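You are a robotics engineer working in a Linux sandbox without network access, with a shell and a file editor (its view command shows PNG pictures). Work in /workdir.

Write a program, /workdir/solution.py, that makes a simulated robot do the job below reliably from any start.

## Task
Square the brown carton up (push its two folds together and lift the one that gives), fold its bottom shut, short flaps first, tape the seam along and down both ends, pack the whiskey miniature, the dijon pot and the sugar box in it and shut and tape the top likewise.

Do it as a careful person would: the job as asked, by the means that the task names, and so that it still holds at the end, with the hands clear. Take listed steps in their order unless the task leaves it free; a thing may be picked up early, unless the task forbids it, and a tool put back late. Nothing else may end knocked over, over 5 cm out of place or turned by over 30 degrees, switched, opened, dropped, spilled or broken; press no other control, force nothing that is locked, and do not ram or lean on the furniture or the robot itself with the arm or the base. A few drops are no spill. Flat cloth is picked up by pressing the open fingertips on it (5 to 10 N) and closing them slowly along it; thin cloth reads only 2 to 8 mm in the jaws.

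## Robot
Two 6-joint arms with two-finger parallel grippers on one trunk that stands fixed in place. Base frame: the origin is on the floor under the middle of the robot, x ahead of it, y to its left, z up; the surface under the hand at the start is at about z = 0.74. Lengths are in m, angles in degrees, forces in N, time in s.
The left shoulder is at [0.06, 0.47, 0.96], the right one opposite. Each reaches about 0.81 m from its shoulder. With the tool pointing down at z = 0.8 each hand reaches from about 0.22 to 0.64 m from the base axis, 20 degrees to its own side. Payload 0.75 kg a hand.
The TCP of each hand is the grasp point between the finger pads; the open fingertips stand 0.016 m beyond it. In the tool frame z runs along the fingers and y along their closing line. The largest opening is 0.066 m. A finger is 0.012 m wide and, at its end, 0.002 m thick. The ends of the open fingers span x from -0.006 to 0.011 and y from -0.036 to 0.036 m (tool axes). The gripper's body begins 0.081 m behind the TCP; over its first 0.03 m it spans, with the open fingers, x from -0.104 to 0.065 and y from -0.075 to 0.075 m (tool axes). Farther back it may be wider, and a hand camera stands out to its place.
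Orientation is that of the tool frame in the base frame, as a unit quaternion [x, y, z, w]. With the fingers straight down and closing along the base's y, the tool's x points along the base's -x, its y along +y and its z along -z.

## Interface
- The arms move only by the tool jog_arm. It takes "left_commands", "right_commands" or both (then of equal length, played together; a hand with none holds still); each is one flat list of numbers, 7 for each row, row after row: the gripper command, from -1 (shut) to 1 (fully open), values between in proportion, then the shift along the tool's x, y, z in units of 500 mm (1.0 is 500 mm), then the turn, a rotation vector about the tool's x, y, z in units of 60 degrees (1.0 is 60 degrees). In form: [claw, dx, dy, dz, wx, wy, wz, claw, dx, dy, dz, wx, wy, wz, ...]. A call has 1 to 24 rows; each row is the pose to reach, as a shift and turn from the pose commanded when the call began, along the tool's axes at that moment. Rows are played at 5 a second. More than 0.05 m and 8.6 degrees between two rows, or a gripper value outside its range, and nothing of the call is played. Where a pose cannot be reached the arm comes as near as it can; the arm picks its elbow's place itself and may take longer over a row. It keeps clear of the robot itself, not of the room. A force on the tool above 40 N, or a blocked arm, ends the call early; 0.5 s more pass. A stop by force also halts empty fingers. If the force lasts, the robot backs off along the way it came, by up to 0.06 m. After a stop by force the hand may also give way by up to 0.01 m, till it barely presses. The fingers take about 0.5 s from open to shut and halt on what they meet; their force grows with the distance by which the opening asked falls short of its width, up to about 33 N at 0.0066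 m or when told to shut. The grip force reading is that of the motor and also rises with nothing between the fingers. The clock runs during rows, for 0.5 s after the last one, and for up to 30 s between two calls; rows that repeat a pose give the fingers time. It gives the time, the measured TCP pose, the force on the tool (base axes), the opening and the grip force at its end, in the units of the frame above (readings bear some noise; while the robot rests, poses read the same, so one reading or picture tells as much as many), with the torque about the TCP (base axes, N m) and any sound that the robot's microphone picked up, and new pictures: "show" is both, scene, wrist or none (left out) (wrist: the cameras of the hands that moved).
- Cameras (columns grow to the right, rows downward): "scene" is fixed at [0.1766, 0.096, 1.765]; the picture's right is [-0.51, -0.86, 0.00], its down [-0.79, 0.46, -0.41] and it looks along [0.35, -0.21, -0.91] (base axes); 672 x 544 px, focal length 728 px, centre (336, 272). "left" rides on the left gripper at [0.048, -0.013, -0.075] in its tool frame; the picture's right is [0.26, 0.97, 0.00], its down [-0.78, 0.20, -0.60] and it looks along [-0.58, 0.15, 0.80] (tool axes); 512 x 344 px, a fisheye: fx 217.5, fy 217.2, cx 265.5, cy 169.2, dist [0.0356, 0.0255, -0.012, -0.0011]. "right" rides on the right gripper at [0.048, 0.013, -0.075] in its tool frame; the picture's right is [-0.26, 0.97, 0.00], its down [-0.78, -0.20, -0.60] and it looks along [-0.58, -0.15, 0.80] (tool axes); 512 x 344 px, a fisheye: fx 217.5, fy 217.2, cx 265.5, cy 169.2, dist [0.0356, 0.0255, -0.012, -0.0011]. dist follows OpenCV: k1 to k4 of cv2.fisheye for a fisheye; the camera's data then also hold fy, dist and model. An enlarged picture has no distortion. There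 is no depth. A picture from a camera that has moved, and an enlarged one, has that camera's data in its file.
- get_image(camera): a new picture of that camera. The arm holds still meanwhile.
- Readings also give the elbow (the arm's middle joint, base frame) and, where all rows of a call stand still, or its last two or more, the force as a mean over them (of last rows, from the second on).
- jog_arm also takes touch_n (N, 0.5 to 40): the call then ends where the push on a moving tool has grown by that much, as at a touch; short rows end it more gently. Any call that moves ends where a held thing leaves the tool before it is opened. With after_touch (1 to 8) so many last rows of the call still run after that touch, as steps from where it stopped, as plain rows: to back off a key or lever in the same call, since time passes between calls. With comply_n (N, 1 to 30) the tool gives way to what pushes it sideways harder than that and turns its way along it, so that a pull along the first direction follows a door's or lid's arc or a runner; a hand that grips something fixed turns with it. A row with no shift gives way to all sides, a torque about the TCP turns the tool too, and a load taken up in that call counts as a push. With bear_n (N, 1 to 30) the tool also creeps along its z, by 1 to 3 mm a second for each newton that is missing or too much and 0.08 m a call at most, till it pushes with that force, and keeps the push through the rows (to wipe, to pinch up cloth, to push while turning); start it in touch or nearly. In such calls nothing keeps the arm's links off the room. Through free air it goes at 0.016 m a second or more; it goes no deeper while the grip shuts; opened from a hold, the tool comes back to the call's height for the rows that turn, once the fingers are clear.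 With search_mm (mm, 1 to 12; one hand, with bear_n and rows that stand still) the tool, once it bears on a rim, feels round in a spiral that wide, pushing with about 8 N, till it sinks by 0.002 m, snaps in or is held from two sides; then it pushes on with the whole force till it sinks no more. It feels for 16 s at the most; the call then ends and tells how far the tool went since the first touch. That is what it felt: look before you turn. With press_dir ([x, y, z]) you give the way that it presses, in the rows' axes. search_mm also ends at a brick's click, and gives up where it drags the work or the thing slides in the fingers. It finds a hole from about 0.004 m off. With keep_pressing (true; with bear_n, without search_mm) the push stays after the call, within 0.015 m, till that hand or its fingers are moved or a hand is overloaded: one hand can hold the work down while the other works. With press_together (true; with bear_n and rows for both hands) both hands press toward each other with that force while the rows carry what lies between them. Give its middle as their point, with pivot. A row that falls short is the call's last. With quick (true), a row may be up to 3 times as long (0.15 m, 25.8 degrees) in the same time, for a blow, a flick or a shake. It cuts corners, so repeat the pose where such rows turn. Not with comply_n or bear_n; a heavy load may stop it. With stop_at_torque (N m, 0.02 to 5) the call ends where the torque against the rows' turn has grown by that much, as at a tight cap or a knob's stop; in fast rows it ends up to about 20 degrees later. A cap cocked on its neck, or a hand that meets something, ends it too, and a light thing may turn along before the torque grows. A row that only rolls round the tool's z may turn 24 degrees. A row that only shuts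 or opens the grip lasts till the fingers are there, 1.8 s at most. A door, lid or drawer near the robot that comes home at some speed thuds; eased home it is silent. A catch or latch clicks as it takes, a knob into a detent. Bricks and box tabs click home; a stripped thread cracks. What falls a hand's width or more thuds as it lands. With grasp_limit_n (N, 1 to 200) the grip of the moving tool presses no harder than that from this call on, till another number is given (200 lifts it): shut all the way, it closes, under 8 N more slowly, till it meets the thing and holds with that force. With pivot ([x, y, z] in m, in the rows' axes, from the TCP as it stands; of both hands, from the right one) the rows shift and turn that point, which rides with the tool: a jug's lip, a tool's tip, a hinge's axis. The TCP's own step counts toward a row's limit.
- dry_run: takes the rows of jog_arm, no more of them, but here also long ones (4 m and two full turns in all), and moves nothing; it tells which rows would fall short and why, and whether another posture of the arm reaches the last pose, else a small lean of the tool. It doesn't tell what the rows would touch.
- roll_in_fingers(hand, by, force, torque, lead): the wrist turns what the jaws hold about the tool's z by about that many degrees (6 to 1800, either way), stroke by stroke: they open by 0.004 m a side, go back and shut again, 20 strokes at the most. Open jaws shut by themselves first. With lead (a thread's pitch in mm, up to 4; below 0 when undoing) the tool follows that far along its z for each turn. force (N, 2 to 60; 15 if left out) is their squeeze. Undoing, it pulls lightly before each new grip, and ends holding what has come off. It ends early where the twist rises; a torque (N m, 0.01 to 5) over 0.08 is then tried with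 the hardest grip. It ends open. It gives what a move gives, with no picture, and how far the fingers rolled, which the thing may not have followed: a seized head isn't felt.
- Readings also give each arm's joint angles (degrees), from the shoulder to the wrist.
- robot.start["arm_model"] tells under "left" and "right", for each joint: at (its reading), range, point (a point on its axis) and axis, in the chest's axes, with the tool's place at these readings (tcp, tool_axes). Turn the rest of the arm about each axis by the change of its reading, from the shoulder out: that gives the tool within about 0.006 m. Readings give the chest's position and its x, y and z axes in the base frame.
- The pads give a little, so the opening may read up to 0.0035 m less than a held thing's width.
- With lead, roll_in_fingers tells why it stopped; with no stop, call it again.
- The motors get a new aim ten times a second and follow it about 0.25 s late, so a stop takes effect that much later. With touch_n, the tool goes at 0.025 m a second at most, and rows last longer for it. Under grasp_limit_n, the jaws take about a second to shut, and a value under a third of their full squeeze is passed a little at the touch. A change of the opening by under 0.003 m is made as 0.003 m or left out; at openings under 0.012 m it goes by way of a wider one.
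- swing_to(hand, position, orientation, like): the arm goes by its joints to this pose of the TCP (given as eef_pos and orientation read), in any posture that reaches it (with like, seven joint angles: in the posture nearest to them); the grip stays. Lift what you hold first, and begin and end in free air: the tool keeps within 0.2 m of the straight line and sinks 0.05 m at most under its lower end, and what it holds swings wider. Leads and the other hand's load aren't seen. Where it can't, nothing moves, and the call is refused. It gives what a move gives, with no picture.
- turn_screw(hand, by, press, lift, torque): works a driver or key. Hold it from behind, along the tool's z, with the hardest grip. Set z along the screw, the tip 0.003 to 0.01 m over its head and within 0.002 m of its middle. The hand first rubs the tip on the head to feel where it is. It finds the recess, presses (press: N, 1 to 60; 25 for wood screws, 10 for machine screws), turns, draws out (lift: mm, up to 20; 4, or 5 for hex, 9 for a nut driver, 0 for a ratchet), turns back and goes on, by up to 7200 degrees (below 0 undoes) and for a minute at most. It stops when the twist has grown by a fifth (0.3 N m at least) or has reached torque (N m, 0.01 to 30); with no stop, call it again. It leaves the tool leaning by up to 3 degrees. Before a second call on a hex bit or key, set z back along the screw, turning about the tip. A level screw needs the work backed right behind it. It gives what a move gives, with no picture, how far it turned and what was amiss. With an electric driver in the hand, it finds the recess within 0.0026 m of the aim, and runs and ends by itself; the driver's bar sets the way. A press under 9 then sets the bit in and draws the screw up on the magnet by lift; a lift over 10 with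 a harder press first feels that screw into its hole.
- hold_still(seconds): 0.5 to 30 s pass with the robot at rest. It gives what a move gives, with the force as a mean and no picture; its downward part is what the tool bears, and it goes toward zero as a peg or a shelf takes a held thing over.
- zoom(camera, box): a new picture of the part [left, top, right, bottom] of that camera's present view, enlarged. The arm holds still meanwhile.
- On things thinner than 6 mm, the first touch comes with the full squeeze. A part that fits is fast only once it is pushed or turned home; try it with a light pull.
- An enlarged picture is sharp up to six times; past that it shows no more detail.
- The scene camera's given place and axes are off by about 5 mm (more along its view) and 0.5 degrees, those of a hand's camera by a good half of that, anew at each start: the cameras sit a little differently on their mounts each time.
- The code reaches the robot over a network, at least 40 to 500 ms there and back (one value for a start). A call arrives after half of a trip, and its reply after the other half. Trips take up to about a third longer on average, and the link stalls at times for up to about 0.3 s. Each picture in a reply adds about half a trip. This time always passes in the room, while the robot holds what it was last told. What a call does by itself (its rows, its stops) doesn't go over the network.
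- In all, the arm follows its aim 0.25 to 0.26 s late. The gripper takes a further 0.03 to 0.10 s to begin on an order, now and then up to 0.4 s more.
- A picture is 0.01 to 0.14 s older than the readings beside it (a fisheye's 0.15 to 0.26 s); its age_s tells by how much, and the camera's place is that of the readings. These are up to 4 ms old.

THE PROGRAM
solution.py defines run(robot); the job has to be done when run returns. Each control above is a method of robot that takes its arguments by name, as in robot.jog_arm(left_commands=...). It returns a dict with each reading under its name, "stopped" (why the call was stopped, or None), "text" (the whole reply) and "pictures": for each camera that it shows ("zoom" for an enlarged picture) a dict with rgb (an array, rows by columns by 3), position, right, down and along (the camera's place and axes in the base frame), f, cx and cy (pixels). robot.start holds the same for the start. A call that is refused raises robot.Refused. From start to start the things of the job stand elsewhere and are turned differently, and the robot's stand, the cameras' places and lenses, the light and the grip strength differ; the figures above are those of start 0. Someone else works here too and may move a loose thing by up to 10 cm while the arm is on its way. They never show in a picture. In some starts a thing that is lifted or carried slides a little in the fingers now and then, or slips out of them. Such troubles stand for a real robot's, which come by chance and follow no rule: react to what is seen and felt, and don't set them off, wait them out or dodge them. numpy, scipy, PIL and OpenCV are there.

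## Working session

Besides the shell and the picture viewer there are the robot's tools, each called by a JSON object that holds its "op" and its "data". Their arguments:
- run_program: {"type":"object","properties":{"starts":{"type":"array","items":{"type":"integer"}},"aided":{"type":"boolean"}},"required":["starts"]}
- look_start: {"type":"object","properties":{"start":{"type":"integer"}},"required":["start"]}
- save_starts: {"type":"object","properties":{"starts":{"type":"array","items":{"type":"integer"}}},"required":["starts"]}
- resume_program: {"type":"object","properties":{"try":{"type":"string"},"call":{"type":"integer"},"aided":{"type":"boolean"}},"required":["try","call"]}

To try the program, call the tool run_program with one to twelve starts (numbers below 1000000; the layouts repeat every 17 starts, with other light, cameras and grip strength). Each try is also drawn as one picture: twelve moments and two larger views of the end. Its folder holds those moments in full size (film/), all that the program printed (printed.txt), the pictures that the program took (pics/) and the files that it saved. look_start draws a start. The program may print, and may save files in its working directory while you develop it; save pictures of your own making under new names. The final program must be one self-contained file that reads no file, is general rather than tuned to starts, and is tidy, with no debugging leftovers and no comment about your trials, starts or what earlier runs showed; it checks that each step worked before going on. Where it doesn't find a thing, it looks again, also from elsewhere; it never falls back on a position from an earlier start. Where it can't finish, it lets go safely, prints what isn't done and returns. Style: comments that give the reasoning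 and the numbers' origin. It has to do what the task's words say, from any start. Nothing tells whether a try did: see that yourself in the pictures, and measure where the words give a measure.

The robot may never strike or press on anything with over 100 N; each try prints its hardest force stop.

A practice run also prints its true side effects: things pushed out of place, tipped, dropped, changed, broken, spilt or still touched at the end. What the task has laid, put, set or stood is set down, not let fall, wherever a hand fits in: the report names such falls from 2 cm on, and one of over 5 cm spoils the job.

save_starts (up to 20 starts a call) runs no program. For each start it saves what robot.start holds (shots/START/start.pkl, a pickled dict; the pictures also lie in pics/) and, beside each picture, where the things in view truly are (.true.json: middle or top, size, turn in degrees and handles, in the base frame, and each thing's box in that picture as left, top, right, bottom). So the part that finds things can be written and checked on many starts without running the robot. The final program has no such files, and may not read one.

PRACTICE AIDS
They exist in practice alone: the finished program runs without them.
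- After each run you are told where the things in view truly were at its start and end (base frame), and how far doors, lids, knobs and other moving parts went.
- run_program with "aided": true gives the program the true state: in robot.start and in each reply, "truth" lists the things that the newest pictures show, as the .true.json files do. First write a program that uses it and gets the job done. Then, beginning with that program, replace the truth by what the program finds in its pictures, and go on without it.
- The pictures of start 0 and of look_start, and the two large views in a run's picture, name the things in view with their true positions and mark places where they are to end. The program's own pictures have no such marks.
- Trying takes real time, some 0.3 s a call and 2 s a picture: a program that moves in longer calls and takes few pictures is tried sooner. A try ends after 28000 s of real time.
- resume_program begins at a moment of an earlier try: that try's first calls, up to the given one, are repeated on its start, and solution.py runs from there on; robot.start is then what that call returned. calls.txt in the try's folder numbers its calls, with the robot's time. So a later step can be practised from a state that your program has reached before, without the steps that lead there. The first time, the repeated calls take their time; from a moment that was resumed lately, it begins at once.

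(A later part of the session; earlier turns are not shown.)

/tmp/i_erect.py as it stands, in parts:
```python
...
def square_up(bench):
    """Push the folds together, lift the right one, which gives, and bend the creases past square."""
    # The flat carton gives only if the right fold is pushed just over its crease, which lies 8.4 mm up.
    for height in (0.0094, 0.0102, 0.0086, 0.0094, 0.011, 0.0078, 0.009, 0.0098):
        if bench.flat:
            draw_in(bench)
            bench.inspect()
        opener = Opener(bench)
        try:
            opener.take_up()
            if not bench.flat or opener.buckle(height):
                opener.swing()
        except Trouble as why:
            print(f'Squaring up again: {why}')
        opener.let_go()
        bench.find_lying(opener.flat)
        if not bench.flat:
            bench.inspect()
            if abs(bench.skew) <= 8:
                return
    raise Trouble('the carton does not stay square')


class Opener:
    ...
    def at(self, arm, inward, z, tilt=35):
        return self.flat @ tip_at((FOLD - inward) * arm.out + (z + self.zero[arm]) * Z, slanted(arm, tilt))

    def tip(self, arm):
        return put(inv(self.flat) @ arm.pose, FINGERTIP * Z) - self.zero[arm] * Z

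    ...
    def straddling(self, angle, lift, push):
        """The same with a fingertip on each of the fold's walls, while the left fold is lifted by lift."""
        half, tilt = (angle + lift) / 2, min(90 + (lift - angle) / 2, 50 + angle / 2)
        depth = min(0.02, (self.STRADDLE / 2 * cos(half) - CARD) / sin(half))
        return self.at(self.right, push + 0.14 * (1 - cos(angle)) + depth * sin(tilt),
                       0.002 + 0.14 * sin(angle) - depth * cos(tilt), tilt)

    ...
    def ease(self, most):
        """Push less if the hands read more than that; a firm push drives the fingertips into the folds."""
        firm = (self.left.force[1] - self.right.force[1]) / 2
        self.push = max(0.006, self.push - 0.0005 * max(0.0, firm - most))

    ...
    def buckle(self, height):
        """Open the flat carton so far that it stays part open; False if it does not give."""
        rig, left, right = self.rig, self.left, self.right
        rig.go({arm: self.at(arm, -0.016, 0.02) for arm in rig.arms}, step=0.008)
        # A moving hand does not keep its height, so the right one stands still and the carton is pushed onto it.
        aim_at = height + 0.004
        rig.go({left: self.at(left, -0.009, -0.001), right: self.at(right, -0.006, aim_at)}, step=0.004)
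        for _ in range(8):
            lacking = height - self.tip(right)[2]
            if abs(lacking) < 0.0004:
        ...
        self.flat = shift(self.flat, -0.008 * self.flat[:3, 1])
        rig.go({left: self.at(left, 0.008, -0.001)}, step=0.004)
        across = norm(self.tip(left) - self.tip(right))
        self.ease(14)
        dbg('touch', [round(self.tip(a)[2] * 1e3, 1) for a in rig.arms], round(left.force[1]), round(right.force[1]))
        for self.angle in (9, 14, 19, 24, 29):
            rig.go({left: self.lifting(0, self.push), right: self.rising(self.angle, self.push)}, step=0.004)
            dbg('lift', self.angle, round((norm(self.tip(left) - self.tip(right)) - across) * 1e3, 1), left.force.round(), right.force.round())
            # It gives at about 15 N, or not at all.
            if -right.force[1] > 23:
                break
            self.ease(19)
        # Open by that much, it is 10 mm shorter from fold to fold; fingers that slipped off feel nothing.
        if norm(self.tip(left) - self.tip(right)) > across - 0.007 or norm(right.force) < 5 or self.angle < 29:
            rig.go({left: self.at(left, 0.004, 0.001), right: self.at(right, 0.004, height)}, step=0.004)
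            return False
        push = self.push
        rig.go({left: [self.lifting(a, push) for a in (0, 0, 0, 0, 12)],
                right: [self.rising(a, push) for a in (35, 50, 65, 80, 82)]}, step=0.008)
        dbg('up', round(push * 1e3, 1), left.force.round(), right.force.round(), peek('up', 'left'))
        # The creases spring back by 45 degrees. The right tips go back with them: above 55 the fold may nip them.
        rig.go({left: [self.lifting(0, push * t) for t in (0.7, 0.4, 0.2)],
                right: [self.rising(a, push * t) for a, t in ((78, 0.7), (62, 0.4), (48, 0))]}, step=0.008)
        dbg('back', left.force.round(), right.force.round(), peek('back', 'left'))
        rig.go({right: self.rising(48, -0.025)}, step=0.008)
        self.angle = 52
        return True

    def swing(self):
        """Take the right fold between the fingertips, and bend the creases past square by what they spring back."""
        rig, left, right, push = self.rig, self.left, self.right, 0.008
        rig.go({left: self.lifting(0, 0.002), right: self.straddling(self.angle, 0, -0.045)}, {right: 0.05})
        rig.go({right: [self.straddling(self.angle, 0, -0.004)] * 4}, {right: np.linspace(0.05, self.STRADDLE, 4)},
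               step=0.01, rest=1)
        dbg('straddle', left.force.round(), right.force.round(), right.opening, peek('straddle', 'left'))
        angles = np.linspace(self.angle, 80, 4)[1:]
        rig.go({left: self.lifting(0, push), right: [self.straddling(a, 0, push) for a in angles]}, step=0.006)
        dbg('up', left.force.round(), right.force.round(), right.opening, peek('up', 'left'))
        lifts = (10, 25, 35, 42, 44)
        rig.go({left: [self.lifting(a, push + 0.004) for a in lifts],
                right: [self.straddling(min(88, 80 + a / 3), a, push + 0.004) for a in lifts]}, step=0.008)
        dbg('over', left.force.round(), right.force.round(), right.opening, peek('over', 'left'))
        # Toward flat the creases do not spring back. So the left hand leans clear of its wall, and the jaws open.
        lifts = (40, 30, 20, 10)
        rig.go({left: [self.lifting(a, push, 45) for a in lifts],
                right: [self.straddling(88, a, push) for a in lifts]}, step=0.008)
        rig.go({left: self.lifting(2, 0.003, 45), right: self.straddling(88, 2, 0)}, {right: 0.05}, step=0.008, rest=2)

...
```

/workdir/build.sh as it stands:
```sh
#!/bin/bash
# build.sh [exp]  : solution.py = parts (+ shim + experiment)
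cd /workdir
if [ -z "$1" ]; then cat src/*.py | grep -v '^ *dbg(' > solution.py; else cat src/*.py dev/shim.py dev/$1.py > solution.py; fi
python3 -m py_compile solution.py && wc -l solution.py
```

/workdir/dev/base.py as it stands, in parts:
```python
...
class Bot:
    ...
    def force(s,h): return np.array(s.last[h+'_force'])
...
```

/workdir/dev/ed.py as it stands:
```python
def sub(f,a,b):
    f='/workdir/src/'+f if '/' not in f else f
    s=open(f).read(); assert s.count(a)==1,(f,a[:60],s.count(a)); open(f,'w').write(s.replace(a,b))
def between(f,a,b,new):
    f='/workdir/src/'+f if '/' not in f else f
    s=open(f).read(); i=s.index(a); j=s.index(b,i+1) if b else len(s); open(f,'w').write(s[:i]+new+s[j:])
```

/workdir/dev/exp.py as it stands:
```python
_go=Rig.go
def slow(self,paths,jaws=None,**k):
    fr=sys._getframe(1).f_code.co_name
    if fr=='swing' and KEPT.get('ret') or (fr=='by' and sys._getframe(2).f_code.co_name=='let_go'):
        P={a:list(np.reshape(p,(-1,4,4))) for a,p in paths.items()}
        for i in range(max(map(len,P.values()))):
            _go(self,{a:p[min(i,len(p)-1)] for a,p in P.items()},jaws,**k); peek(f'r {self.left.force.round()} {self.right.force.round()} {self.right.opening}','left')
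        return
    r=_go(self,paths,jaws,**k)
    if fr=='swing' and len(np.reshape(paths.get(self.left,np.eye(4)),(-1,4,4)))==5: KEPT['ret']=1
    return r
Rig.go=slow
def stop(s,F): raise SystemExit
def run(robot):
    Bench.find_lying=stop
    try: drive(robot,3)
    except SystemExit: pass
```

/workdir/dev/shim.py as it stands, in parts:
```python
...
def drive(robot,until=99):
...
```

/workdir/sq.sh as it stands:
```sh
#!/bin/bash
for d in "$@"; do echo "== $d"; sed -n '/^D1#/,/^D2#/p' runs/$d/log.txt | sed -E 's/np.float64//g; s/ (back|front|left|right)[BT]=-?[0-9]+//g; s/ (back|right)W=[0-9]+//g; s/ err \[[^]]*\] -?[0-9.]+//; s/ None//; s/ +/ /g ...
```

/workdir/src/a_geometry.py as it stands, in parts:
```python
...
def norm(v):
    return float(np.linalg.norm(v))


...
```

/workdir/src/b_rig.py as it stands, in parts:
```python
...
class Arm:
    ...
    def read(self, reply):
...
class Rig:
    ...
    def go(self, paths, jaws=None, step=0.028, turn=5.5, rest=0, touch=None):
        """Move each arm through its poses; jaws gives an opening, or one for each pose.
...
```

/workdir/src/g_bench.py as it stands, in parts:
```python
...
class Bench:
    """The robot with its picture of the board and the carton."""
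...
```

```bash
cd /workdir && python3 - <<'E'
exec(open('dev/ed.py').read())
f='src/i_erect.py'
sub(f,"""    # The flat carton gives only if the right fold is pushed just over its crease, which lies 8.4 mm up.
    for height in (0.0094, 0.0102, 0.0086, 0.0094, 0.011, 0.0078, 0.009, 0.0098):
""","""    height = 0.0092  # the flat carton gives only if the right fold is pushed just over its crease, 8.4 mm up
    for _ in range(8):
""")
sub(f,"""            if not bench.flat or opener.buckle(height):
                opener.swing()
""","""            amiss = opener.buckle(height) if bench.flat else None
            # Unequal steps keep the tries from going round in a circle.
            height += {'too high': -0.001, 'too low': 0.0007, None: 0}[amiss]
            if not amiss:
                opener.swing()
""")
sub(f,"""stays part open; False if it does not give.""","""stays part open; if it does not give, tell what was amiss.""")
between(f,"            # It gives at about 15 N, or not at all.","        push = self.push\n","""            # It gives at about 15 N, or not at all. Fingers that have slipped over the fold feel next to nothing.
            if not 5 < -right.force[1] < 23:
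                break
            self.ease(19)
        # Open by 29 degrees, it is 10 mm shorter from fold to fold.
        if not 5 < -right.force[1] < 23 or norm(self.tip(left) - self.tip(right)) > across - 0.007:
            amiss = 'too high' if -right.force[1] <= 5 else 'too low'
            rig.go({left: self.at(left, 0.004, 0.001), right: self.at(right, 0.004, height)}, step=0.004)
            return amiss
""")
sub(f,"""        self.angle = 52
        return True
""","""        self.angle = 52
        return None
""")
s=open('dev/exp.py').read().replace("def slow(self,paths,jaws=None,**k):","def slow(self,paths,jaws=None,*aa,**k):").replace("r=_go(self,paths,jaws,**k)","r=_go(self,paths,jaws,*aa,**k)")
open('dev/exp.py','w').write(s)
E
grep -hE "^  lift" runs/13[35]_*/log.txt runs/123_*/log.txt | sed -E 's/.*lift ([0-9]+) (-?[0-9.]+) \[.*\] \[ *(-?[0-9]+)\. +(-?[0-9]+)\..*/\1 \4/' | sort -n -k1,1 -k2,2 | awk '{a[$1]=a[$1]" "$2} END{for(k in a) print k":"a[k]}'; ./build.sh exp
```

```text
9: -18 -18 -17 -17 -16 -16 -16 -16 -15 -15 -15 -15 -15 -15 -14 -14 -14 -14 -14 -14 -14 -14 -13 -13 -12
14: -20 -19 -18 -17 -17 -16 -16 -16 -15 -15 -15 -15 -15 -15 -14 -14 -14 -14 -14 -14 -13 -13 -13 -13 -13
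19: -19 -19 -18 -18 -18 -17 -17 -17 -16 -16 -15 -15 -15 -15 -15 -14 -14 -14 -14 -13 -13 -12 -12 -12 -12
24: -19 -19 -18 -17 -17 -16 -16 -15 -15 -15 -14 -14 -14 -14 -14 -14 -14 -14 -14 -13 -12 -12 -12 -11 -9
29: -19 -19 -19 -18 -17 -14 -14 -14 -14 -14 -14 -14 -13 -13 -13 -13 -13 -12 -12 -12 -12 -12 -11 -11 -10
2454 solution.py
```

{"op": "resume_program", "data": {"try": "135_start125", "call": 211, "aided": true}}

```text
start 125: the program ran to its end; ended at 446 s after 87 calls; force stops 0; side effects: none; picture: runs/138_start125/film.png
truly, at the start (base frame, m): brown carton middle [0.403, -0.232, 0.754], turned -91.0 degrees; whiskey miniature middle [0.273, -0.007, 0.792], turned -127.0 degrees; brown carton inside top [0.358, -0.231, 0.825], turned -91.0 degrees; dijon pot middle [0.397, 0.154, 0.785], turned 68.0 degrees; sugar box middle [0.425, -0.04, 0.791], turned 97.0 degrees; brown carton back bottom flap middle [0.314, -0.37, 0.763], turned to 0.0 degrees (shut 90.0, open 0.0); brown carton back wall middle [0.4, -0.372, 0.763], turned to 178.0 degrees (shut 90.0, open 0.0); brown carton front bottom flap middle [0.316, -0.23, 0.754], turned to 0.0 degrees (shut 90.0, open 0.0); brown carton left bottom flap middle [0.321, -0.2, 0.76], turned to 0.0 degrees (shut 90.0, open 0.0); grey packing board middle [0.352, -0.238, 0.746], turned -91.0 degrees; brown carton left wall middle [0.403, -0.202, 0.76], turned to 2.0 degrees (shut 90.0, open 0.0); brown carton back top flap middle [0.487, -0.373, 0.763], turned to 0.0 degrees (shut 90.0, open 0.0); brown carton front top flap middle [0.489, -0.233, 0.754], turned to 0.0 degrees (shut 90.0, open 0.0); brown carton left top flap middle [0.486, -0.203, 0.76], turned to 0.0 degrees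 (shut 90.0, open 0.0); red tape gun middle [0.346, -0.553, 0.781], turned -1.0 degrees; carton leaflet middle [0.657, -0.265, 0.873], turned -90.0 degrees
truly, at the end (base frame, m): brown carton middle [0.374, -0.057, 0.754], turned -91.0 degrees; brown carton inside top [0.329, -0.056, 0.825], turned -91.0 degrees; dijon pot middle [0.314, 0.461, 0.773], turned 66.0 degrees; brown carton left wall middle [0.375, 0.035, 0.825], turned to 81.6 degrees (shut 90.0, open 0.0); brown carton right wall middle [0.372, -0.169, 0.825], turned to 81.6 degrees (shut 90.0, open 0.0); brown carton left bottom flap middle [0.292, 0.036, 0.825], turned to 0.0 degrees (shut 90.0, open 0.0); brown carton left top flap middle [0.457, 0.034, 0.825], turned to 0.0 degrees (shut 90.0, open 0.0); brown carton back wall middle [0.373, -0.077, 0.896], turned to 98.4 degrees (shut 90.0, open 0.0); brown carton right bottom flap middle [0.29, -0.168, 0.824], turned to -0.0 degrees (shut 90.0, open 0.0); brown carton right top flap middle [0.454, -0.17, 0.824], turned to -0.0 degrees (shut 90.0, open 0.0); brown carton back bottom flap middle [0.287, -0.076, 0.896], turned to 0.0 degrees (shut 90.0, open 0.0); brown carton back top flap middle [0.46, -0.078, 0.896], turned to 0.0 degrees (shut 90.0, open 0.0); grey packing board middle [0.352, -0.238, 0.746], turned -91.0 degrees; brown carton front bottom flap middle [0.287, -0.056, 0.754], turned to 0.1 degrees (shut 90.0, open 0.0); brown carton front top flap middle [0.46, -0.058, 0.754], turned to 0.2 degrees (shut 90.0, open 0.0); carton leaflet middle [0.657, -0.265, 0.873], turned -90.0 degrees
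truly, parts that move: brown carton back bottom flap turns from 90 (shut) to 0 (open) degrees: 0 at the start, 0 to 0 on the way, 0 at the end; brown carton back wall turns from 90 (shut) to 0 (open) degrees: 178 at the start, 45 to 178 on the way, 98.4 at the end; brown carton front bottom flap turns from 90 (shut) to 0 (open) degrees: 0 at the start, 0 to 0.1 on the way, 0.1 at the end; brown carton left bottom flap turns from 90 (shut) to 0 (open) degrees: 0 at the start, 0 to 0 on the way, 0 at the end; brown carton left wall turns from 90 (shut) to 0 (open) degrees: 2 at the start, 2 to 135 on the way, 81.6 at the end; brown carton back top flap turns from 90 (shut) to 0 (open) degrees: 0 at the start, 0 to 0 on the way, 0 at the end; brown carton front top flap turns from 90 (shut) to 0 (open) degrees: 0 at the start, 0 to 0.2 on the way, 0.2 at the end; brown carton left top flap turns from 90 (shut) to 0 (open) degrees: 0 at the start, 0 to 0 on the way, 0 at the end
```

```bash
cd /workdir && g(){ sed -E 's/np.float64//g; s/ (back|front|left|right)[BT]=-?[0-9]+//g; s/ (back|right)W=[0-9]+//g; s/ err \[[^]]*\] -?[0-9.]+//; s/ None//; s/ +/ /g' | grep -vE "drag|press|zero|^ #" | cut -c1-120; }; cat runs/138_start125/log.txt | g | tail -12
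```

```text
 up # 281 true [ 0.376 -0.061 0.826] yaw 88.9 leftW=85
 up [-7. 15. 17.] [ 1. -3. -3.] 0.0182 # 281
 over # 283 true [ 0.377 -0.079 0.89 ] yaw 88.3 leftW=135
 over [-4. 11. -4.] [ 2. -6. 5.] 0.0213 # 283
 r [ 9. -8. -5.] [ 4. 0. -5.] 0.0213 # 285 true [ 0.374 -0.075 0.884] yaw -90.0 leftW=130
 r [ 2. -1. 5.] [ 0. -3. -6.] 0.0213 # 287 true [ 0.374 -0.064 0.87 ] yaw 89.4 leftW=121
 r [2. 0. 4.] [-2. -3. -5.] 0.0213 # 289 true [ 0.374 -0.057 0.855] yaw 89.4 leftW=111
 r [ 1. -1. 4.] [ 0. -2. -6.] 0.0213 # 291 true [ 0.374 -0.053 0.836] yaw 88.9 leftW=99
 r [-0. -0. 7.] [-0. -1. -5.] 0.05 # 293 true [ 0.373 -0.063 0.826] yaw 89.4 leftW=85
 r [ 6. -8. -6.] [ 7. 6. -5.] 0.05 # 295 true [ 0.374 -0.067 0.825] yaw 89.4 leftW=82
 r [ 6. -6. -8.] [ 8. 4. -5.] 0.05 # 297 true [ 0.374 -0.067 0.825] yaw 89.4 leftW=82
 let go # 298 true [ 0.374 -0.067 0.825] yaw 89.2 leftW=82
```

```bash
cd /workdir && python3 - <<'E'
exec(open('dev/ed.py').read())
f='src/i_erect.py'
sub(f,"""a, push + 0.004) for a in lifts]}, step=0.008)""","""a, push + 0.004) for a in lifts]}, step=0.008, rest=20)""")
open('dev/exp.py','w').write('''def stop(s,F): raise SystemExit
def run(robot):
    Bench.find_lying=stop
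    try: drive(robot,3)
    except SystemExit: pass
''')
E
./build.sh exp
```

```text
2442 solution.py
```

{"op": "resume_program", "data": {"try": "135_start125", "call": 211, "aided": true}}

```text
start 125: the program ran to its end; ended at 443 s after 75 calls; force stops 0; side effects: none; picture: runs/139_start125/film.png
truly, at the start (base frame, m): brown carton middle [0.403, -0.232, 0.754], turned -91.0 degrees; whiskey miniature middle [0.273, -0.007, 0.792], turned -127.0 degrees; brown carton inside top [0.358, -0.231, 0.825], turned -91.0 degrees; dijon pot middle [0.397, 0.154, 0.785], turned 68.0 degrees; sugar box middle [0.425, -0.04, 0.791], turned 97.0 degrees; brown carton back bottom flap middle [0.314, -0.37, 0.763], turned to 0.0 degrees (shut 90.0, open 0.0); brown carton back wall middle [0.4, -0.372, 0.763], turned to 178.0 degrees (shut 90.0, open 0.0); brown carton front bottom flap middle [0.316, -0.23, 0.754], turned to 0.0 degrees (shut 90.0, open 0.0); brown carton left bottom flap middle [0.321, -0.2, 0.76], turned to 0.0 degrees (shut 90.0, open 0.0); grey packing board middle [0.352, -0.238, 0.746], turned -91.0 degrees; brown carton left wall middle [0.403, -0.202, 0.76], turned to 2.0 degrees (shut 90.0, open 0.0); brown carton back top flap middle [0.487, -0.373, 0.763], turned to 0.0 degrees (shut 90.0, open 0.0); brown carton front top flap middle [0.489, -0.233, 0.754], turned to 0.0 degrees (shut 90.0, open 0.0); brown carton left top flap middle [0.486, -0.203, 0.76], turned to 0.0 degrees (shut 90.0, open 0.0); red tape gun middle [0.346, -0.553, 0.781], turned -1.0 degrees; carton leaflet middle [0.657, -0.265, 0.873], turned -90.0 degrees
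truly, at the end (base frame, m): brown carton middle [0.378, -0.061, 0.754], turned -90.0 degrees; dijon pot middle [0.314, 0.461, 0.773], turned 66.0 degrees; brown carton left wall middle [0.379, 0.041, 0.826], turned to 89.6 degrees (shut 90.0, open 0.0); brown carton right wall middle [0.377, -0.163, 0.826], turned to 89.6 degrees (shut 90.0, open 0.0); brown carton left bottom flap middle [0.296, 0.041, 0.826], turned to 0.0 degrees (shut 90.0, open 0.0); brown carton left top flap middle [0.461, 0.04, 0.826], turned to 0.0 degrees (shut 90.0, open 0.0); brown carton right bottom flap middle [0.295, -0.162, 0.825], turned to -0.0 degrees (shut 90.0, open 0.0); brown carton right top flap middle [0.46, -0.163, 0.825], turned to -0.0 degrees (shut 90.0, open 0.0); brown carton back wall middle [0.378, -0.061, 0.897], turned to 90.4 degrees (shut 90.0, open 0.0); brown carton back bottom flap middle [0.292, -0.061, 0.897], turned to 0.0 degrees (shut 90.0, open 0.0); brown carton back top flap middle [0.464, -0.062, 0.897], turned to 0.0 degrees (shut 90.0, open 0.0); grey packing board middle [0.352, -0.238, 0.746], turned -91.0 degrees; brown carton front bottom flap middle [0.292, -0.06, 0.754], turned to 0.1 degrees (shut 90.0, open 0.0); carton leaflet middle [0.657, -0.265, 0.873], turned -90.0 degrees; red tape gun middle [0.346, -0.553, 0.781], turned -1.0 degrees
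truly, parts that move: brown carton back bottom flap turns from 90 (shut) to 0 (open) degrees: 0 at the start, 0 to 0 on the way, 0 at the end; brown carton back wall turns from 90 (shut) to 0 (open) degrees: 178 at the start, 45 to 178 on the way, 90.4 at the end; brown carton front bottom flap turns from 90 (shut) to 0 (open) degrees: 0 at the start, 0 to 0.1 on the way, 0.1 at the end; brown carton left bottom flap turns from 90 (shut) to 0 (open) degrees: 0 at the start, 0 to 0 on the way, 0 at the end; brown carton left wall turns from 90 (shut) to 0 (open) degrees: 2 at the start, 2 to 135 on the way, 89.6 at the end; brown carton back top flap turns from 90 (shut) to 0 (open) degrees: 0 at the start, 0 to 0 on the way, 0 at the end; brown carton front top flap turns from 90 (shut) to 0 (open) degrees: 0 at the start, 0 to 0.2 on the way, 0.2 at the end; brown carton left top flap turns from 90 (shut) to 0 (open) degrees: 0 at the start, 0 to 0 on the way, 0 at the end
```

```bash
cd /workdir && python3 - <<'E'
exec(open('dev/ed.py').read())
f='src/i_erect.py'
sub(f,"""        lifts = (10, 25, 35, 42, 44)
""","""        # The creases creep; held at 135 degrees for four seconds, they come back to 90.
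        lifts = (10, 25, 35, 42, 44)
""")
sub(f,"""                right: [self.straddling(min(88, 80 + a / 3), a, push + 0.004) for a in lifts]}, step=0.008, rest=20)""",
"""                right: [self.straddling(min(88, 80 + a / 3), a, push + 0.004) for a in lifts]}, step=0.008, rest=22)""")
sub(f,"""Take the right fold between the fingertips, and bend the creases past square by what they spring back.""","""Take the right fold between the fingertips and, lifting the left one, bend the creases past square.""")
E
./build.sh && awk 'length>120' solution.py | head; grep -n "dbg\|peek\|truth\|open(" solution.py; python3 -m pyflakes solution.py 2>&1 | head; sed -n '/^def square_up/,/^def clamping/p' solution.py
```

```text
2290 solution.py
python3.13: No module named pyflakes
def square_up(bench):
    """Push the folds together, lift the right one, which gives, and bend the creases past square."""
    height = 0.0092  # the flat carton gives only if the right fold is pushed just over its crease, 8.4 mm up
    for _ in range(8):
        if bench.flat:
            draw_in(bench)
            bench.inspect()
        opener = Opener(bench)
        try:
            opener.take_up()
            amiss = opener.buckle(height) if bench.flat else None
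            # Unequal steps keep the tries from going round in a circle.
            height += {'too high': -0.001, 'too low': 0.0007, None: 0}[amiss]
            if not amiss:
                opener.swing()
        except Trouble as why:
            print(f'Squaring up again: {why}')
        opener.let_go()
        bench.find_lying(opener.flat)
        if not bench.flat:
            bench.inspect()
            if abs(bench.skew) <= 8:
                return
    raise Trouble('the carton does not stay square')


class Opener:
    """Opens the carton between both hands.

    The long wall on the board stays there: the left hand stops it, and the right one swings the rest up. The
    fingers that push into a fold are shut, since one alone wedges itself in.
    """

    STRADDLE = 0.02  # the opening of the jaws when they have the right fold between them

    def __init__(self, bench):
        self.rig, self.left, self.right = bench.rig, bench.left, bench.right
        self.push = 0.011  # the arms are soft: aiming this far into both folds presses with about 15 N
        self.flat = bench.carton if bench.flat else bench.carton @ inv(bench.lying(bench.skew))  # its frame when flat
        self.flat[2, 3] = BOARD
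        self.angle = 0 if bench.flat else 90 - bench.skew
        self.zero = dict.fromkeys(bench.arms, 0.0)  # where each hand feels the board

    def at(self, arm, inward, z, tilt=35):
        return self.flat @ tip_at((FOLD - inward) * arm.out + (z + self.zero[arm]) * Z, slanted(arm, tilt))

    def tip(self, arm):
        return put(inv(self.flat) @ arm.pose, FINGERTIP * Z) - self.zero[arm] * Z

    def rising(self, angle, push):
        """The right fold, which swings up about the short wall's lower crease, 0.14 m from it."""
        return self.at(self.right, push + 0.14 * (1 - cos(angle)), 0.005 + 0.14 * sin(angle),
                       np.interp(angle, [22, 80], [35, 45]))

    def straddling(self, angle, lift, push):
        """The same with a fingertip on each of the fold's walls, while the left fold is lifted by lift."""
        half, tilt = (angle + lift) / 2, min(90 + (lift - angle) / 2, 50 + angle / 2)
        depth = min(0.02, (self.STRADDLE / 2 * cos(half) - CARD) / sin(half))
        return self.at(self.right, push + 0.14 * (1 - cos(angle)) + depth * sin(tilt),
                       0.002 + 0.14 * sin(angle) - depth * cos(tilt), tilt)

    def lifting(self, angle, push, tilt=35):
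        """The left fold, which swings up about the other end of the long wall, 0.2 m from it."""
        return self.at(self.left, push + 0.2 * (1 - cos(angle)), 0.2 * sin(angle), min(45, tilt + angle / 2))

    def ease(self, most):
        """Push less if the hands read more than that; a firm push drives the fingertips into the folds."""
        firm = (self.left.force[1] - self.right.force[1]) / 2
        self.push = max(0.006, self.push - 0.0005 * max(0.0, firm - most))

    def take_up(self):
        """Bring the shut fingertips beside both folds."""
        rig = self.rig
        ready = {self.left: self.lifting(0, -0.016), self.right: self.rising(self.angle, -0.016)}
        rig.travel({arm: shift(T, 0.03 * Z) for arm, T in ready.items()}, dict.fromkeys(ready, SHUT),
                   Goods.LOW + 0.15 * sin(self.angle))
        rig.reach({arm: shift(T, 0.002 * Z) for arm, T in ready.items()})
        # A millimetre matters at the board, so the hands feel for it. A tip's corner is 1 mm under its middle.
        for arm in [self.left] if self.angle else rig.arms:
            for z in np.arange(-0.001, -0.012, -0.0015):
                before = self.tip(arm)[2]
                rig.go({arm: self.at(arm, -0.016, z)}, step=0.004, rest=1)
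                if self.tip(arm)[2] > max(z + 0.003, before - 0.0004):
                    break
            self.zero[arm] = self.tip(arm)[2] - 0.0011

    def buckle(self, height):
        """Open the flat carton so far that it stays part open; if it does not give, tell what was amiss."""
        rig, left, right = self.rig, self.left, self.right
        rig.go({arm: self.at(arm, -0.016, 0.02) for arm in rig.arms}, step=0.008)
        # A moving hand does not keep its height, so the right one stands still and the carton is pushed onto it.
        aim_at = height + 0.004
        rig.go({left: self.at(left, -0.009, -0.001), right: self.at(right, -0.006, aim_at)}, step=0.004)
        for _ in range(8):
            lacking = height - self.tip(right)[2]
            if abs(lacking) < 0.0004:
                break
            aim_at += 0.7 * lacking
            rig.go({right: self.at(right, -0.006, aim_at)}, step=0.002)
        self.flat = shift(self.flat, -0.008 * self.flat[:3, 1])
        rig.go({left: self.at(left, 0.008, -0.001)}, step=0.004)
        across = norm(self.tip(left) - self.tip(right))
        self.ease(14)
        for self.angle in (9, 14, 19, 24, 29):
            rig.go({left: self.lifting(0, self.push), right: self.rising(self.angle, self.push)}, step=0.004)
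            # It gives at about 15 N, or not at all. Fingers that have slipped over the fold feel next to nothing.
            if not 5 < -right.force[1] < 23:
                break
            self.ease(19)
        # Open by 29 degrees, it is 10 mm shorter from fold to fold.
        if not 5 < -right.force[1] < 23 or norm(self.tip(left) - self.tip(right)) > across - 0.007:
            amiss = 'too high' if -right.force[1] <= 5 else 'too low'
            rig.go({left: self.at(left, 0.004, 0.001), right: self.at(right, 0.004, height)}, step=0.004)
            return amiss
        push = self.push
        rig.go({left: [self.lifting(a, push) for a in (0, 0, 0, 0, 12)],
                right: [self.rising(a, push) for a in (35, 50, 65, 80, 82)]}, step=0.008)
        # The creases spring back by 45 degrees. The right tips go back with them: above 55 the fold may nip them.
        rig.go({left: [self.lifting(0, push * t) for t in (0.7, 0.4, 0.2)],
                right: [self.rising(a, push * t) for a, t in ((78, 0.7), (62, 0.4), (48, 0))]}, step=0.008)
        rig.go({right: self.rising(48, -0.025)}, step=0.008)
        self.angle = 52
        return None

    def swing(self):
        """Take the right fold between the fingertips and, lifting the left one, bend the creases past square."""
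        rig, left, right, push = self.rig, self.left, self.right, 0.008
        rig.go({left: self.lifting(0, 0.002), right: self.straddling(self.angle, 0, -0.045)}, {right: 0.05})
        rig.go({right: [self.straddling(self.angle, 0, -0.004)] * 4}, {right: np.linspace(0.05, self.STRADDLE, 4)},
               step=0.01, rest=1)
        angles = np.linspace(self.angle, 80, 4)[1:]
        rig.go({left: self.lifting(0, push), right: [self.straddling(a, 0, push) for a in angles]}, step=0.006)
        # The creases creep; held at 135 degrees for four seconds, they come back to 90.
        lifts = (10, 25, 35, 42, 44)
        rig.go({left: [self.lifting(a, push + 0.004) for a in lifts],
                right: [self.straddling(min(88, 80 + a / 3), a, push + 0.004) for a in lifts]}, step=0.008, rest=22)
        # Toward flat the creases do not spring back. So the left hand leans clear of its wall, and the jaws open.
        lifts = (40, 30, 20, 10)
        rig.go({left: [self.lifting(a, push, 45) for a in lifts],
                right: [self.straddling(88, a, push) for a in lifts]}, step=0.008)
        rig.go({left: self.lifting(2, 0.003, 45), right: self.straddling(88, 2, 0)}, {right: 0.05}, step=0.008, rest=2)

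    def let_go(self):
        self.rig.by({arm: 0.02 * arm.out + 0.002 * Z for arm in self.rig.arms}, step=0.006)
        self.rig.by({arm: 0.02 * arm.out + 0.02 * Z for arm in self.rig.arms}, step=0.008)


def clamping(bench, middle, roll, lift, gap, yaw=0.0):
```

```bash
cd /workdir && cp solution.py final_a.py
```

```text
(no output)
```

{"op": "run_program", "data": {"starts": [200,201,202,203,204,205,206,207]}}

```text
start 200: the program ran to its end; ended at 1630 s after 964 calls; force stops 0; side effects: none; picture: runs/140_start200/film.png
truly, at the start (base frame, m): whiskey miniature middle [0.367, 0.146, 0.792], turned 76.0 degrees; brown carton inside top [0.482, -0.112, 0.825], turned -101.0 degrees; dijon pot middle [0.506, 0.102, 0.785], turned 24.0 degrees; sugar box middle [0.648, 0.169, 0.791], turned -173.0 degrees; brown carton back bottom flap middle [0.415, -0.241, 0.763], turned to 0.0 degrees (shut 90.0, open 0.0); brown carton front bottom flap middle [0.441, -0.104, 0.754], turned to 0.0 degrees (shut 90.0, open 0.0); brown carton left bottom flap middle [0.45, -0.075, 0.76], turned to 0.0 degrees (shut 90.0, open 0.0); grey packing board middle [0.5, -0.172, 0.746], turned -90.0 degrees; brown carton back wall middle [0.5, -0.258, 0.763], turned to 178.0 degrees (shut 90.0, open 0.0); brown carton left wall middle [0.531, -0.09, 0.76], turned to 2.0 degrees (shut 90.0, open 0.0); brown carton back top flap middle [0.585, -0.274, 0.763], turned to 0.0 degrees (shut 90.0, open 0.0); brown carton left top flap middle [0.612, -0.106, 0.76], turned to 0.0 degrees (shut 90.0, open 0.0); brown carton front top flap middle [0.611, -0.136, 0.754], turned to 0.0 degrees (shut 90.0, open 0.0)
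truly, at the end (base frame, m): brown carton middle [0.428, -0.151, 0.804], turned 174.0 degrees
truly, parts that move: brown carton back bottom flap turns from 90 (shut) to 0 (open) degrees: 0 at the start, 0 to 90.4 on the way, 90 at the end; brown carton front bottom flap turns from 90 (shut) to 0 (open) degrees: 0 at the start, -0.9 to 90.4 on the way, 90 at the end; brown carton left bottom flap turns from 90 (shut) to 0 (open) degrees: 0 at the start, 0 to 157.6 on the way, 89.7 at the end; brown carton back wall turns from 90 (shut) to 0 (open) degrees: 178 at the start, 45 to 178 on the way, 92.5 at the end; brown carton left wall turns from 90 (shut) to 0 (open) degrees: 2 at the start, 2 to 135 on the way, 87.5 at the end; brown carton back top flap turns from 90 (shut) to 0 (open) degrees: 0 at the start, -107.4 to 90.4 on the way, 90.1 at the end; brown carton left top flap turns from 90 (shut) to 0 (open) degrees: 0 at the start, -0.3 to 163.4 on the way, 91.4 at the end; brown carton front top flap turns from 90 (shut) to 0 (open) degrees: 0 at the start, -110 to 90.4 on the way, 89 at the end
The carton is packed and taped at both ends.

start 201: the program ran to its end; ended at 1499 s after 832 calls; force stops 0; side effects: none; picture: runs/140_start201/film.png
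truly, at the start (base frame, m): brown carton middle [0.36, -0.263, 0.754], turned -85.0 degrees; whiskey miniature middle [0.314, -0.007, 0.792], turned 22.0 degrees; brown carton inside top [0.316, -0.267, 0.825], turned -85.0 degrees; dijon pot middle [0.338, 0.137, 0.778], turned -74.0 degrees; sugar box middle [0.49, -0.057, 0.791], turned -41.0 degrees; brown carton back wall middle [0.373, -0.402, 0.763], turned to 178.0 degrees (shut 90.0, open 0.0); brown carton back bottom flap middle [0.287, -0.41, 0.763], turned to 0.0 degrees (shut 90.0, open 0.0); brown carton back top flap middle [0.459, -0.394, 0.763], turned to 0.0 degrees (shut 90.0, open 0.0); red tape gun middle [0.352, -0.625, 0.781], turned 1.0 degrees; brown carton left bottom flap middle [0.275, -0.241, 0.76], turned to 0.0 degrees (shut 90.0, open 0.0); brown carton left wall middle [0.357, -0.233, 0.76], turned to 2.0 degrees (shut 90.0, open 0.0); grey packing board middle [0.349, -0.31, 0.746], turned -89.0 degrees; brown carton front bottom flap middle [0.274, -0.271, 0.754], turned to 0.0 degrees (shut 90.0, open 0.0); brown carton left top flap middle [0.439, -0.225, 0.76], turned to 0.0 degrees (shut 90.0, open 0.0); brown carton front top flap middle [0.446, -0.255, 0.754], turned to 0.0 degrees (shut 90.0, open 0.0); carton leaflet middle [0.661, -0.306, 0.873], turned -92.0 degrees
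truly, at the end (base frame, m): brown carton middle [0.374, -0.122, 0.804], turned -174.0 degrees; red tape gun middle [0.368, -0.619, 0.781], turned 1.0 degrees
truly, parts that move: brown carton back wall turns from 90 (shut) to 0 (open) degrees: 178 at the start, 45 to 178 on the way, 92.6 at the end; brown carton back bottom flap turns from 90 (shut) to 0 (open) degrees: 0 at the start, 0 to 90.4 on the way, 90 at the end; brown carton back top flap turns from 90 (shut) to 0 (open) degrees: 0 at the start, -108.8 to 90.4 on the way, 90.2 at the end; brown carton left bottom flap turns from 90 (shut) to 0 (open) degrees: 0 at the start, 0 to 157.5 on the way, 89.7 at the end; brown carton left wall turns from 90 (shut) to 0 (open) degrees: 2 at the start, 2 to 135 on the way, 87.4 at the end; brown carton front bottom flap turns from 90 (shut) to 0 (open) degrees: 0 at the start, -0.7 to 90.4 on the way, 90 at the end; brown carton left top flap turns from 90 (shut) to 0 (open) degrees: 0 at the start, -0.1 to 167.1 on the way, 90.8 at the end; brown carton front top flap turns from 90 (shut) to 0 (open) degrees: 0 at the start, -108.7 to 90.4 on the way, 90.2 at the end
The carton is packed and taped at both ends.

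start 202: the program ran to its end; ended at 1588 s after 854 calls; force stops 0; side effects: none; picture: runs/140_start202/film.png
truly, at the start (base frame, m): whiskey miniature middle [0.381, 0.102, 0.792], turned -163.0 degrees; brown carton inside top [0.325, -0.114, 0.825], turned -90.0 degrees; dijon pot middle [0.406, 0.03, 0.785], turned 80.0 degrees; sugar box middle [0.528, 0.006, 0.791], turned 3.0 degrees; brown carton back bottom flap middle [0.284, -0.254, 0.763], turned to 0.0 degrees (shut 90.0, open 0.0); brown carton left bottom flap middle [0.288, -0.084, 0.76], turned to 0.0 degrees (shut 90.0, open 0.0); brown carton back wall middle [0.37, -0.254, 0.763], turned to 178.0 degrees (shut 90.0, open 0.0); brown carton front bottom flap middle [0.284, -0.114, 0.754], turned to 0.0 degrees (shut 90.0, open 0.0); brown carton left wall middle [0.37, -0.084, 0.76], turned to 2.0 degrees (shut 90.0, open 0.0); grey packing board middle [0.395, -0.184, 0.746], turned -90.0 degrees; brown carton back top flap middle [0.457, -0.254, 0.763], turned to 0.0 degrees (shut 90.0, open 0.0); brown carton left top flap middle [0.453, -0.084, 0.76], turned to 0.0 degrees (shut 90.0, open 0.0); brown carton front top flap middle [0.456, -0.114, 0.754], turned to 0.0 degrees (shut 90.0, open 0.0)
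truly, at the end (base frame, m): brown carton middle [0.409, -0.134, 0.804], turned -179.0 degrees; red tape gun middle [0.417, -0.491, 0.781], turned 0.0 degrees
truly, parts that move: brown carton back bottom flap turns from 90 (shut) to 0 (open) degrees: 0 at the start, 0 to 90.4 on the way, 90 at the end; brown carton left bottom flap turns from 90 (shut) to 0 (open) degrees: 0 at the start, 0 to 155 on the way, 89.7 at the end; brown carton back wall turns from 90 (shut) to 0 (open) degrees: 178 at the start, 45 to 178 on the way, 92.6 at the end; brown carton front bottom flap turns from 90 (shut) to 0 (open) degrees: 0 at the start, -0.8 to 90.4 on the way, 90 at the end; brown carton left wall turns from 90 (shut) to 0 (open) degrees: 2 at the start, 2 to 135 on the way, 87.4 at the end; brown carton back top flap turns from 90 (shut) to 0 (open) degrees: 0 at the start, -104.4 to 90.4 on the way, 90.2 at the end; brown carton left top flap turns from 90 (shut) to 0 (open) degrees: 0 at the start, -0.4 to 166.8 on the way, 92.1 at the end; brown carton front top flap turns from 90 (shut) to 0 (open) degrees: 0 at the start, -109 to 90.4 on the way, 90.2 at the end
The carton is packed and taped at both ends.

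start 203: the program ran to its end; ended at 1988 s after 1067 calls; force stops 0; side effects: none; picture: runs/140_start203/film.png
truly, at the start (base frame, m): brown carton middle [0.322, -0.195, 0.754], turned -90.0 degrees; whiskey miniature middle [0.315, 0.219, 0.759], turned 180.0 degrees; brown carton inside top [0.277, -0.195, 0.825], turned -90.0 degrees; dijon pot middle [0.239, -0.009, 0.785], turned 82.0 degrees; sugar box middle [0.479, -0.018, 0.791], turned -65.0 degrees; brown carton back top flap middle [0.408, -0.335, 0.763], turned to 0.0 degrees (shut 90.0, open 0.0); brown carton back wall middle [0.322, -0.335, 0.763], turned to 178.0 degrees (shut 90.0, open 0.0); grey packing board middle [0.347, -0.265, 0.746], turned -90.0 degrees; brown carton front top flap middle [0.408, -0.195, 0.754], turned to 0.0 degrees (shut 90.0, open 0.0); brown carton left top flap middle [0.404, -0.165, 0.76], turned to 0.0 degrees (shut 90.0, open 0.0); brown carton left wall middle [0.322, -0.165, 0.76], turned to 2.0 degrees (shut 90.0, open 0.0); brown carton left bottom flap middle [0.24, -0.165, 0.76], turned to 0.0 degrees (shut 90.0, open 0.0); brown carton back bottom flap middle [0.236, -0.335, 0.763], turned to 0.0 degrees (shut 90.0, open 0.0); carton leaflet middle [0.675, -0.221, 0.873], turned -97.0 degrees; brown carton front bottom flap middle [0.236, -0.195, 0.754], turned to 0.0 degrees (shut 90.0, open 0.0); red tape gun middle [0.346, -0.58, 0.781], turned 0.0 degrees
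truly, at the end (base frame, m): brown carton middle [0.381, -0.129, 0.804], turned -175.0 degrees; red tape gun middle [0.37, -0.575, 0.781], turned 0.0 degrees
truly, parts that move: brown carton back top flap turns from 90 (shut) to 0 (open) degrees: 0 at the start, -109.2 to 90.4 on the way, 90.2 at the end; brown carton back wall turns from 90 (shut) to 0 (open) degrees: 178 at the start, 45 to 178 on the way, 92.6 at the end; brown carton front top flap turns from 90 (shut) to 0 (open) degrees: 0 at the start, -109.2 to 90.4 on the way, 90 at the end; brown carton left top flap turns from 90 (shut) to 0 (open) degrees: 0 at the start, -0.2 to 165.4 on the way, 92.7 at the end; brown carton left wall turns from 90 (shut) to 0 (open) degrees: 2 at the start, 2 to 135 on the way, 87.4 at the end; brown carton left bottom flap turns from 90 (shut) to 0 (open) degrees: 0 at the start, 0 to 172 on the way, 89.7 at the end; brown carton back bottom flap turns from 90 (shut) to 0 (open) degrees: 0 at the start, 0 to 90.4 on the way, 90 at the end; brown carton front bottom flap turns from 90 (shut) to 0 (open) degrees: 0 at the start, -0.1 to 90.4 on the way, 90 at the end
Picking it up again: the tape gun slipped out of the fingers.
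The carton is packed and taped at both ends.

start 204: the program ran to its end; ended at 1664 s after 891 calls; force stops 0; side effects: none; picture: runs/140_start204/film.png
truly, at the start (base frame, m): brown carton middle [0.475, -0.153, 0.754], turned -89.0 degrees; whiskey miniature middle [0.468, 0.252, 0.759], turned 3.0 degrees; brown carton inside top [0.43, -0.153, 0.825], turned -89.0 degrees; dijon pot middle [0.45, 0.055, 0.785], turned -140.0 degrees; sugar box middle [0.632, 0.076, 0.791], turned 143.0 degrees; brown carton left bottom flap middle [0.392, -0.124, 0.76], turned to 0.0 degrees (shut 90.0, open 0.0); brown carton left wall middle [0.474, -0.122, 0.76], turned to 2.0 degrees (shut 90.0, open 0.0); brown carton front bottom flap middle [0.389, -0.154, 0.754], turned to 0.0 degrees (shut 90.0, open 0.0); brown carton back bottom flap middle [0.392, -0.294, 0.763], turned to 0.0 degrees (shut 90.0, open 0.0); brown carton left top flap middle [0.557, -0.121, 0.76], turned to 0.0 degrees (shut 90.0, open 0.0); brown carton back wall middle [0.478, -0.292, 0.763], turned to 178.0 degrees (shut 90.0, open 0.0); brown carton front top flap middle [0.561, -0.151, 0.754], turned to 0.0 degrees (shut 90.0, open 0.0); grey packing board middle [0.502, -0.222, 0.746], turned -89.0 degrees; brown carton back top flap middle [0.564, -0.291, 0.763], turned to 0.0 degrees (shut 90.0, open 0.0)
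truly, at the end (base frame, m): brown carton middle [0.422, -0.145, 0.804], turned 176.0 degrees
truly, parts that move: brown carton left bottom flap turns from 90 (shut) to 0 (open) degrees: 0 at the start, 0 to 160.5 on the way, 90 at the end; brown carton left wall turns from 90 (shut) to 0 (open) degrees: 2 at the start, 2 to 135 on the way, 87.4 at the end; brown carton front bottom flap turns from 90 (shut) to 0 (open) degrees: 0 at the start, -0.3 to 90.5 on the way, 90 at the end; brown carton back bottom flap turns from 90 (shut) to 0 (open) degrees: 0 at the start, 0 to 90.4 on the way, 90 at the end; brown carton left top flap turns from 90 (shut) to 0 (open) degrees: 0 at the start, -0.5 to 166.8 on the way, 93.1 at the end; brown carton back wall turns from 90 (shut) to 0 (open) degrees: 178 at the start, 45 to 178 on the way, 92.6 at the end; brown carton front top flap turns from 90 (shut) to 0 (open) degrees: 0 at the start, -111.7 to 90.5 on the way, 90.2 at the end; brown carton back top flap turns from 90 (shut) to 0 (open) degrees: 0 at the start, -108.4 to 90.4 on the way, 90.2 at the end
The carton is packed and taped at both ends.

start 205: the program ran to its end; ended at 1785 s after 1004 calls; force stops 1, the hardest at 40 N; side effects: none; picture: runs/140_start205/film.png
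truly, at the start (base frame, m): whiskey miniature middle [0.373, 0.244, 0.792], turned -170.0 degrees; brown carton inside top [0.383, -0.081, 0.825], turned -79.0 degrees; dijon pot middle [0.385, 0.088, 0.785], turned -176.0 degrees; sugar box middle [0.597, 0.137, 0.791], turned -101.0 degrees; brown carton left bottom flap middle [0.34, -0.059, 0.76], turned to 0.0 degrees (shut 90.0, open 0.0); brown carton front bottom flap middle [0.342, -0.089, 0.754], turned to 0.0 degrees (shut 90.0, open 0.0); brown carton left wall middle [0.421, -0.043, 0.76], turned to 2.0 degrees (shut 90.0, open 0.0); brown carton back bottom flap middle [0.369, -0.226, 0.763], turned to 0.0 degrees (shut 90.0, open 0.0); grey packing board middle [0.447, -0.165, 0.746], turned -90.0 degrees; brown carton back wall middle [0.454, -0.21, 0.763], turned to 178.0 degrees (shut 90.0, open 0.0); brown carton left top flap middle [0.502, -0.028, 0.76], turned to 0.0 degrees (shut 90.0, open 0.0); brown carton front top flap middle [0.512, -0.056, 0.754], turned to 0.0 degrees (shut 90.0, open 0.0); brown carton back top flap middle [0.538, -0.194, 0.763], turned to 0.0 degrees (shut 90.0, open 0.0); red tape gun middle [0.446, -0.48, 0.781], turned 0.0 degrees
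truly, at the end (base frame, m): brown carton middle [0.41, -0.142, 0.804], turned 177.0 degrees
truly, parts that move: brown carton left bottom flap turns from 90 (shut) to 0 (open) degrees: 0 at the start, 0 to 158.4 on the way, 89.7 at the end; brown carton front bottom flap turns from 90 (shut) to 0 (open) degrees: 0 at the start, -0.3 to 90.4 on the way, 90 at the end; brown carton left wall turns from 90 (shut) to 0 (open) degrees: 2 at the start, 2 to 135 on the way, 87.4 at the end; brown carton back bottom flap turns from 90 (shut) to 0 (open) degrees: 0 at the start, 0 to 90.4 on the way, 90 at the end; brown carton back wall turns from 90 (shut) to 0 (open) degrees: 178 at the start, 45 to 178 on the way, 92.6 at the end; brown carton left top flap turns from 90 (shut) to 0 (open) degrees: 0 at the start, -0.3 to 164.8 on the way, 91 at the end; brown carton front top flap turns from 90 (shut) to 0 (open) degrees: 0 at the start, -111.8 to 90.4 on the way, 90.2 at the end; brown carton back top flap turns from 90 (shut) to 0 (open) degrees: 0 at the start, -100.6 to 90.4 on the way, 90.2 at the end
Trouble with taping the bottom: stopped in row 9 (right hand): the force on the tool passed its limit at 40 N (the readings are from after the stop); the commanded pose is now the measured one.
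The carton is packed and taped at both ends.

start 206: the program ran to its end; ended at 1574 s after 824 calls; force stops 0; side effects: none; picture: runs/140_start206/film.png
truly, at the start (base frame, m): brown carton middle [0.321, -0.087, 0.754], turned -90.0 degrees; whiskey miniature middle [0.225, 0.2, 0.792], turned -15.0 degrees; brown carton inside top [0.277, -0.087, 0.825], turned -90.0 degrees; dijon pot middle [0.394, 0.209, 0.785], turned -51.0 degrees; sugar box middle [0.505, 0.086, 0.791], turned -151.0 degrees; brown carton left wall middle [0.321, -0.057, 0.76], turned to 2.0 degrees (shut 90.0, open 0.0); brown carton left top flap middle [0.404, -0.057, 0.76], turned to 0.0 degrees (shut 90.0, open 0.0); brown carton front top flap middle [0.408, -0.087, 0.754], turned to 0.0 degrees (shut 90.0, open 0.0); grey packing board middle [0.347, -0.157, 0.746], turned -90.0 degrees; brown carton left bottom flap middle [0.239, -0.057, 0.76], turned to 0.0 degrees (shut 90.0, open 0.0); brown carton front bottom flap middle [0.235, -0.087, 0.754], turned to 0.0 degrees (shut 90.0, open 0.0); brown carton back wall middle [0.322, -0.227, 0.763], turned to 178.0 degrees (shut 90.0, open 0.0); brown carton back top flap middle [0.408, -0.227, 0.763], turned to 0.0 degrees (shut 90.0, open 0.0); brown carton back bottom flap middle [0.236, -0.227, 0.763], turned to 0.0 degrees (shut 90.0, open 0.0); carton leaflet middle [0.671, -0.151, 0.873], turned -88.0 degrees; red tape gun middle [0.347, -0.472, 0.781], turned 0.0 degrees
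truly, at the end (base frame, m): brown carton middle [0.377, -0.128, 0.804], turned -177.0 degrees; red tape gun middle [0.369, -0.467, 0.781], turned -1.0 degrees
truly, parts that move: brown carton left wall turns from 90 (shut) to 0 (open) degrees: 2 at the start, 2 to 135 on the way, 87.4 at the end; brown carton left top flap turns from 90 (shut) to 0 (open) degrees: 0 at the start, -0.4 to 164.8 on the way, 91.3 at the end; brown carton front top flap turns from 90 (shut) to 0 (open) degrees: 0 at the start, -110.9 to 90.4 on the way, 90.2 at the end; brown carton left bottom flap turns from 90 (shut) to 0 (open) degrees: 0 at the start, 0 to 164.8 on the way, 89.7 at the end; brown carton front bottom flap turns from 90 (shut) to 0 (open) degrees: 0 at the start, -1.5 to 90.4 on the way, 90 at the end; brown carton back wall turns from 90 (shut) to 0 (open) degrees: 178 at the start, 45 to 178 on the way, 92.6 at the end; brown carton back top flap turns from 90 (shut) to 0 (open) degrees: 0 at the start, -106.1 to 90.4 on the way, 90.2 at the end; brown carton back bottom flap turns from 90 (shut) to 0 (open) degrees: 0 at the start, 0 to 90.3 on the way, 90.1 at the end
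The carton is packed and taped at both ends.

start 207: the program ran to its end; ended at 1620 s after 947 calls; force stops 0; side effects: none; picture: runs/140_start207/film.png
truly, at the start (base frame, m): brown carton middle [0.431, -0.094, 0.754], turned -90.0 degrees; whiskey miniature middle [0.369, 0.153, 0.792], turned 74.0 degrees; brown carton inside top [0.386, -0.094, 0.825], turned -90.0 degrees; dijon pot middle [0.506, 0.079, 0.785], turned -57.0 degrees; sugar box middle [0.588, 0.176, 0.791], turned -79.0 degrees; brown carton front bottom flap middle [0.344, -0.095, 0.754], turned to 0.0 degrees (shut 90.0, open 0.0); brown carton left bottom flap middle [0.348, -0.064, 0.76], turned to 0.0 degrees (shut 90.0, open 0.0); brown carton back bottom flap middle [0.345, -0.234, 0.763], turned to 0.0 degrees (shut 90.0, open 0.0); brown carton left wall middle [0.431, -0.064, 0.76], turned to 2.0 degrees (shut 90.0, open 0.0); brown carton back wall middle [0.431, -0.234, 0.763], turned to 178.0 degrees (shut 90.0, open 0.0); grey packing board middle [0.456, -0.164, 0.746], turned -90.0 degrees; brown carton left top flap middle [0.513, -0.064, 0.76], turned to 0.0 degrees (shut 90.0, open 0.0); brown carton front top flap middle [0.517, -0.094, 0.754], turned to 0.0 degrees (shut 90.0, open 0.0); brown carton back top flap middle [0.518, -0.234, 0.763], turned to 0.0 degrees (shut 90.0, open 0.0); red tape gun middle [0.456, -0.479, 0.781], turned 0.0 degrees
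truly, at the end (base frame, m): brown carton middle [0.414, -0.144, 0.804], turned 176.0 degrees
truly, parts that move: brown carton front bottom flap turns from 90 (shut) to 0 (open) degrees: 0 at the start, -0.6 to 90.4 on the way, 90 at the end; brown carton left bottom flap turns from 90 (shut) to 0 (open) degrees: 0 at the start, 0 to 159.1 on the way, 89.7 at the end; brown carton back bottom flap turns from 90 (shut) to 0 (open) degrees: 0 at the start, 0 to 90.4 on the way, 90 at the end; brown carton left wall turns from 90 (shut) to 0 (open) degrees: 2 at the start, 2 to 135 on the way, 87.4 at the end; brown carton back wall turns from 90 (shut) to 0 (open) degrees: 178 at the start, 45 to 178 on the way, 92.6 at the end; brown carton left top flap turns from 90 (shut) to 0 (open) degrees: 0 at the start, -0.3 to 163.5 on the way, 90.9 at the end; brown carton front top flap turns from 90 (shut) to 0 (open) degrees: 0 at the start, -108.3 to 90.4 on the way, 89.5 at the end; brown carton back top flap turns from 90 (shut) to 0 (open) degrees: 0 at the start, -106 to 90.4 on the way, 90.2 at the end
The carton is packed and taped at both ends.
```

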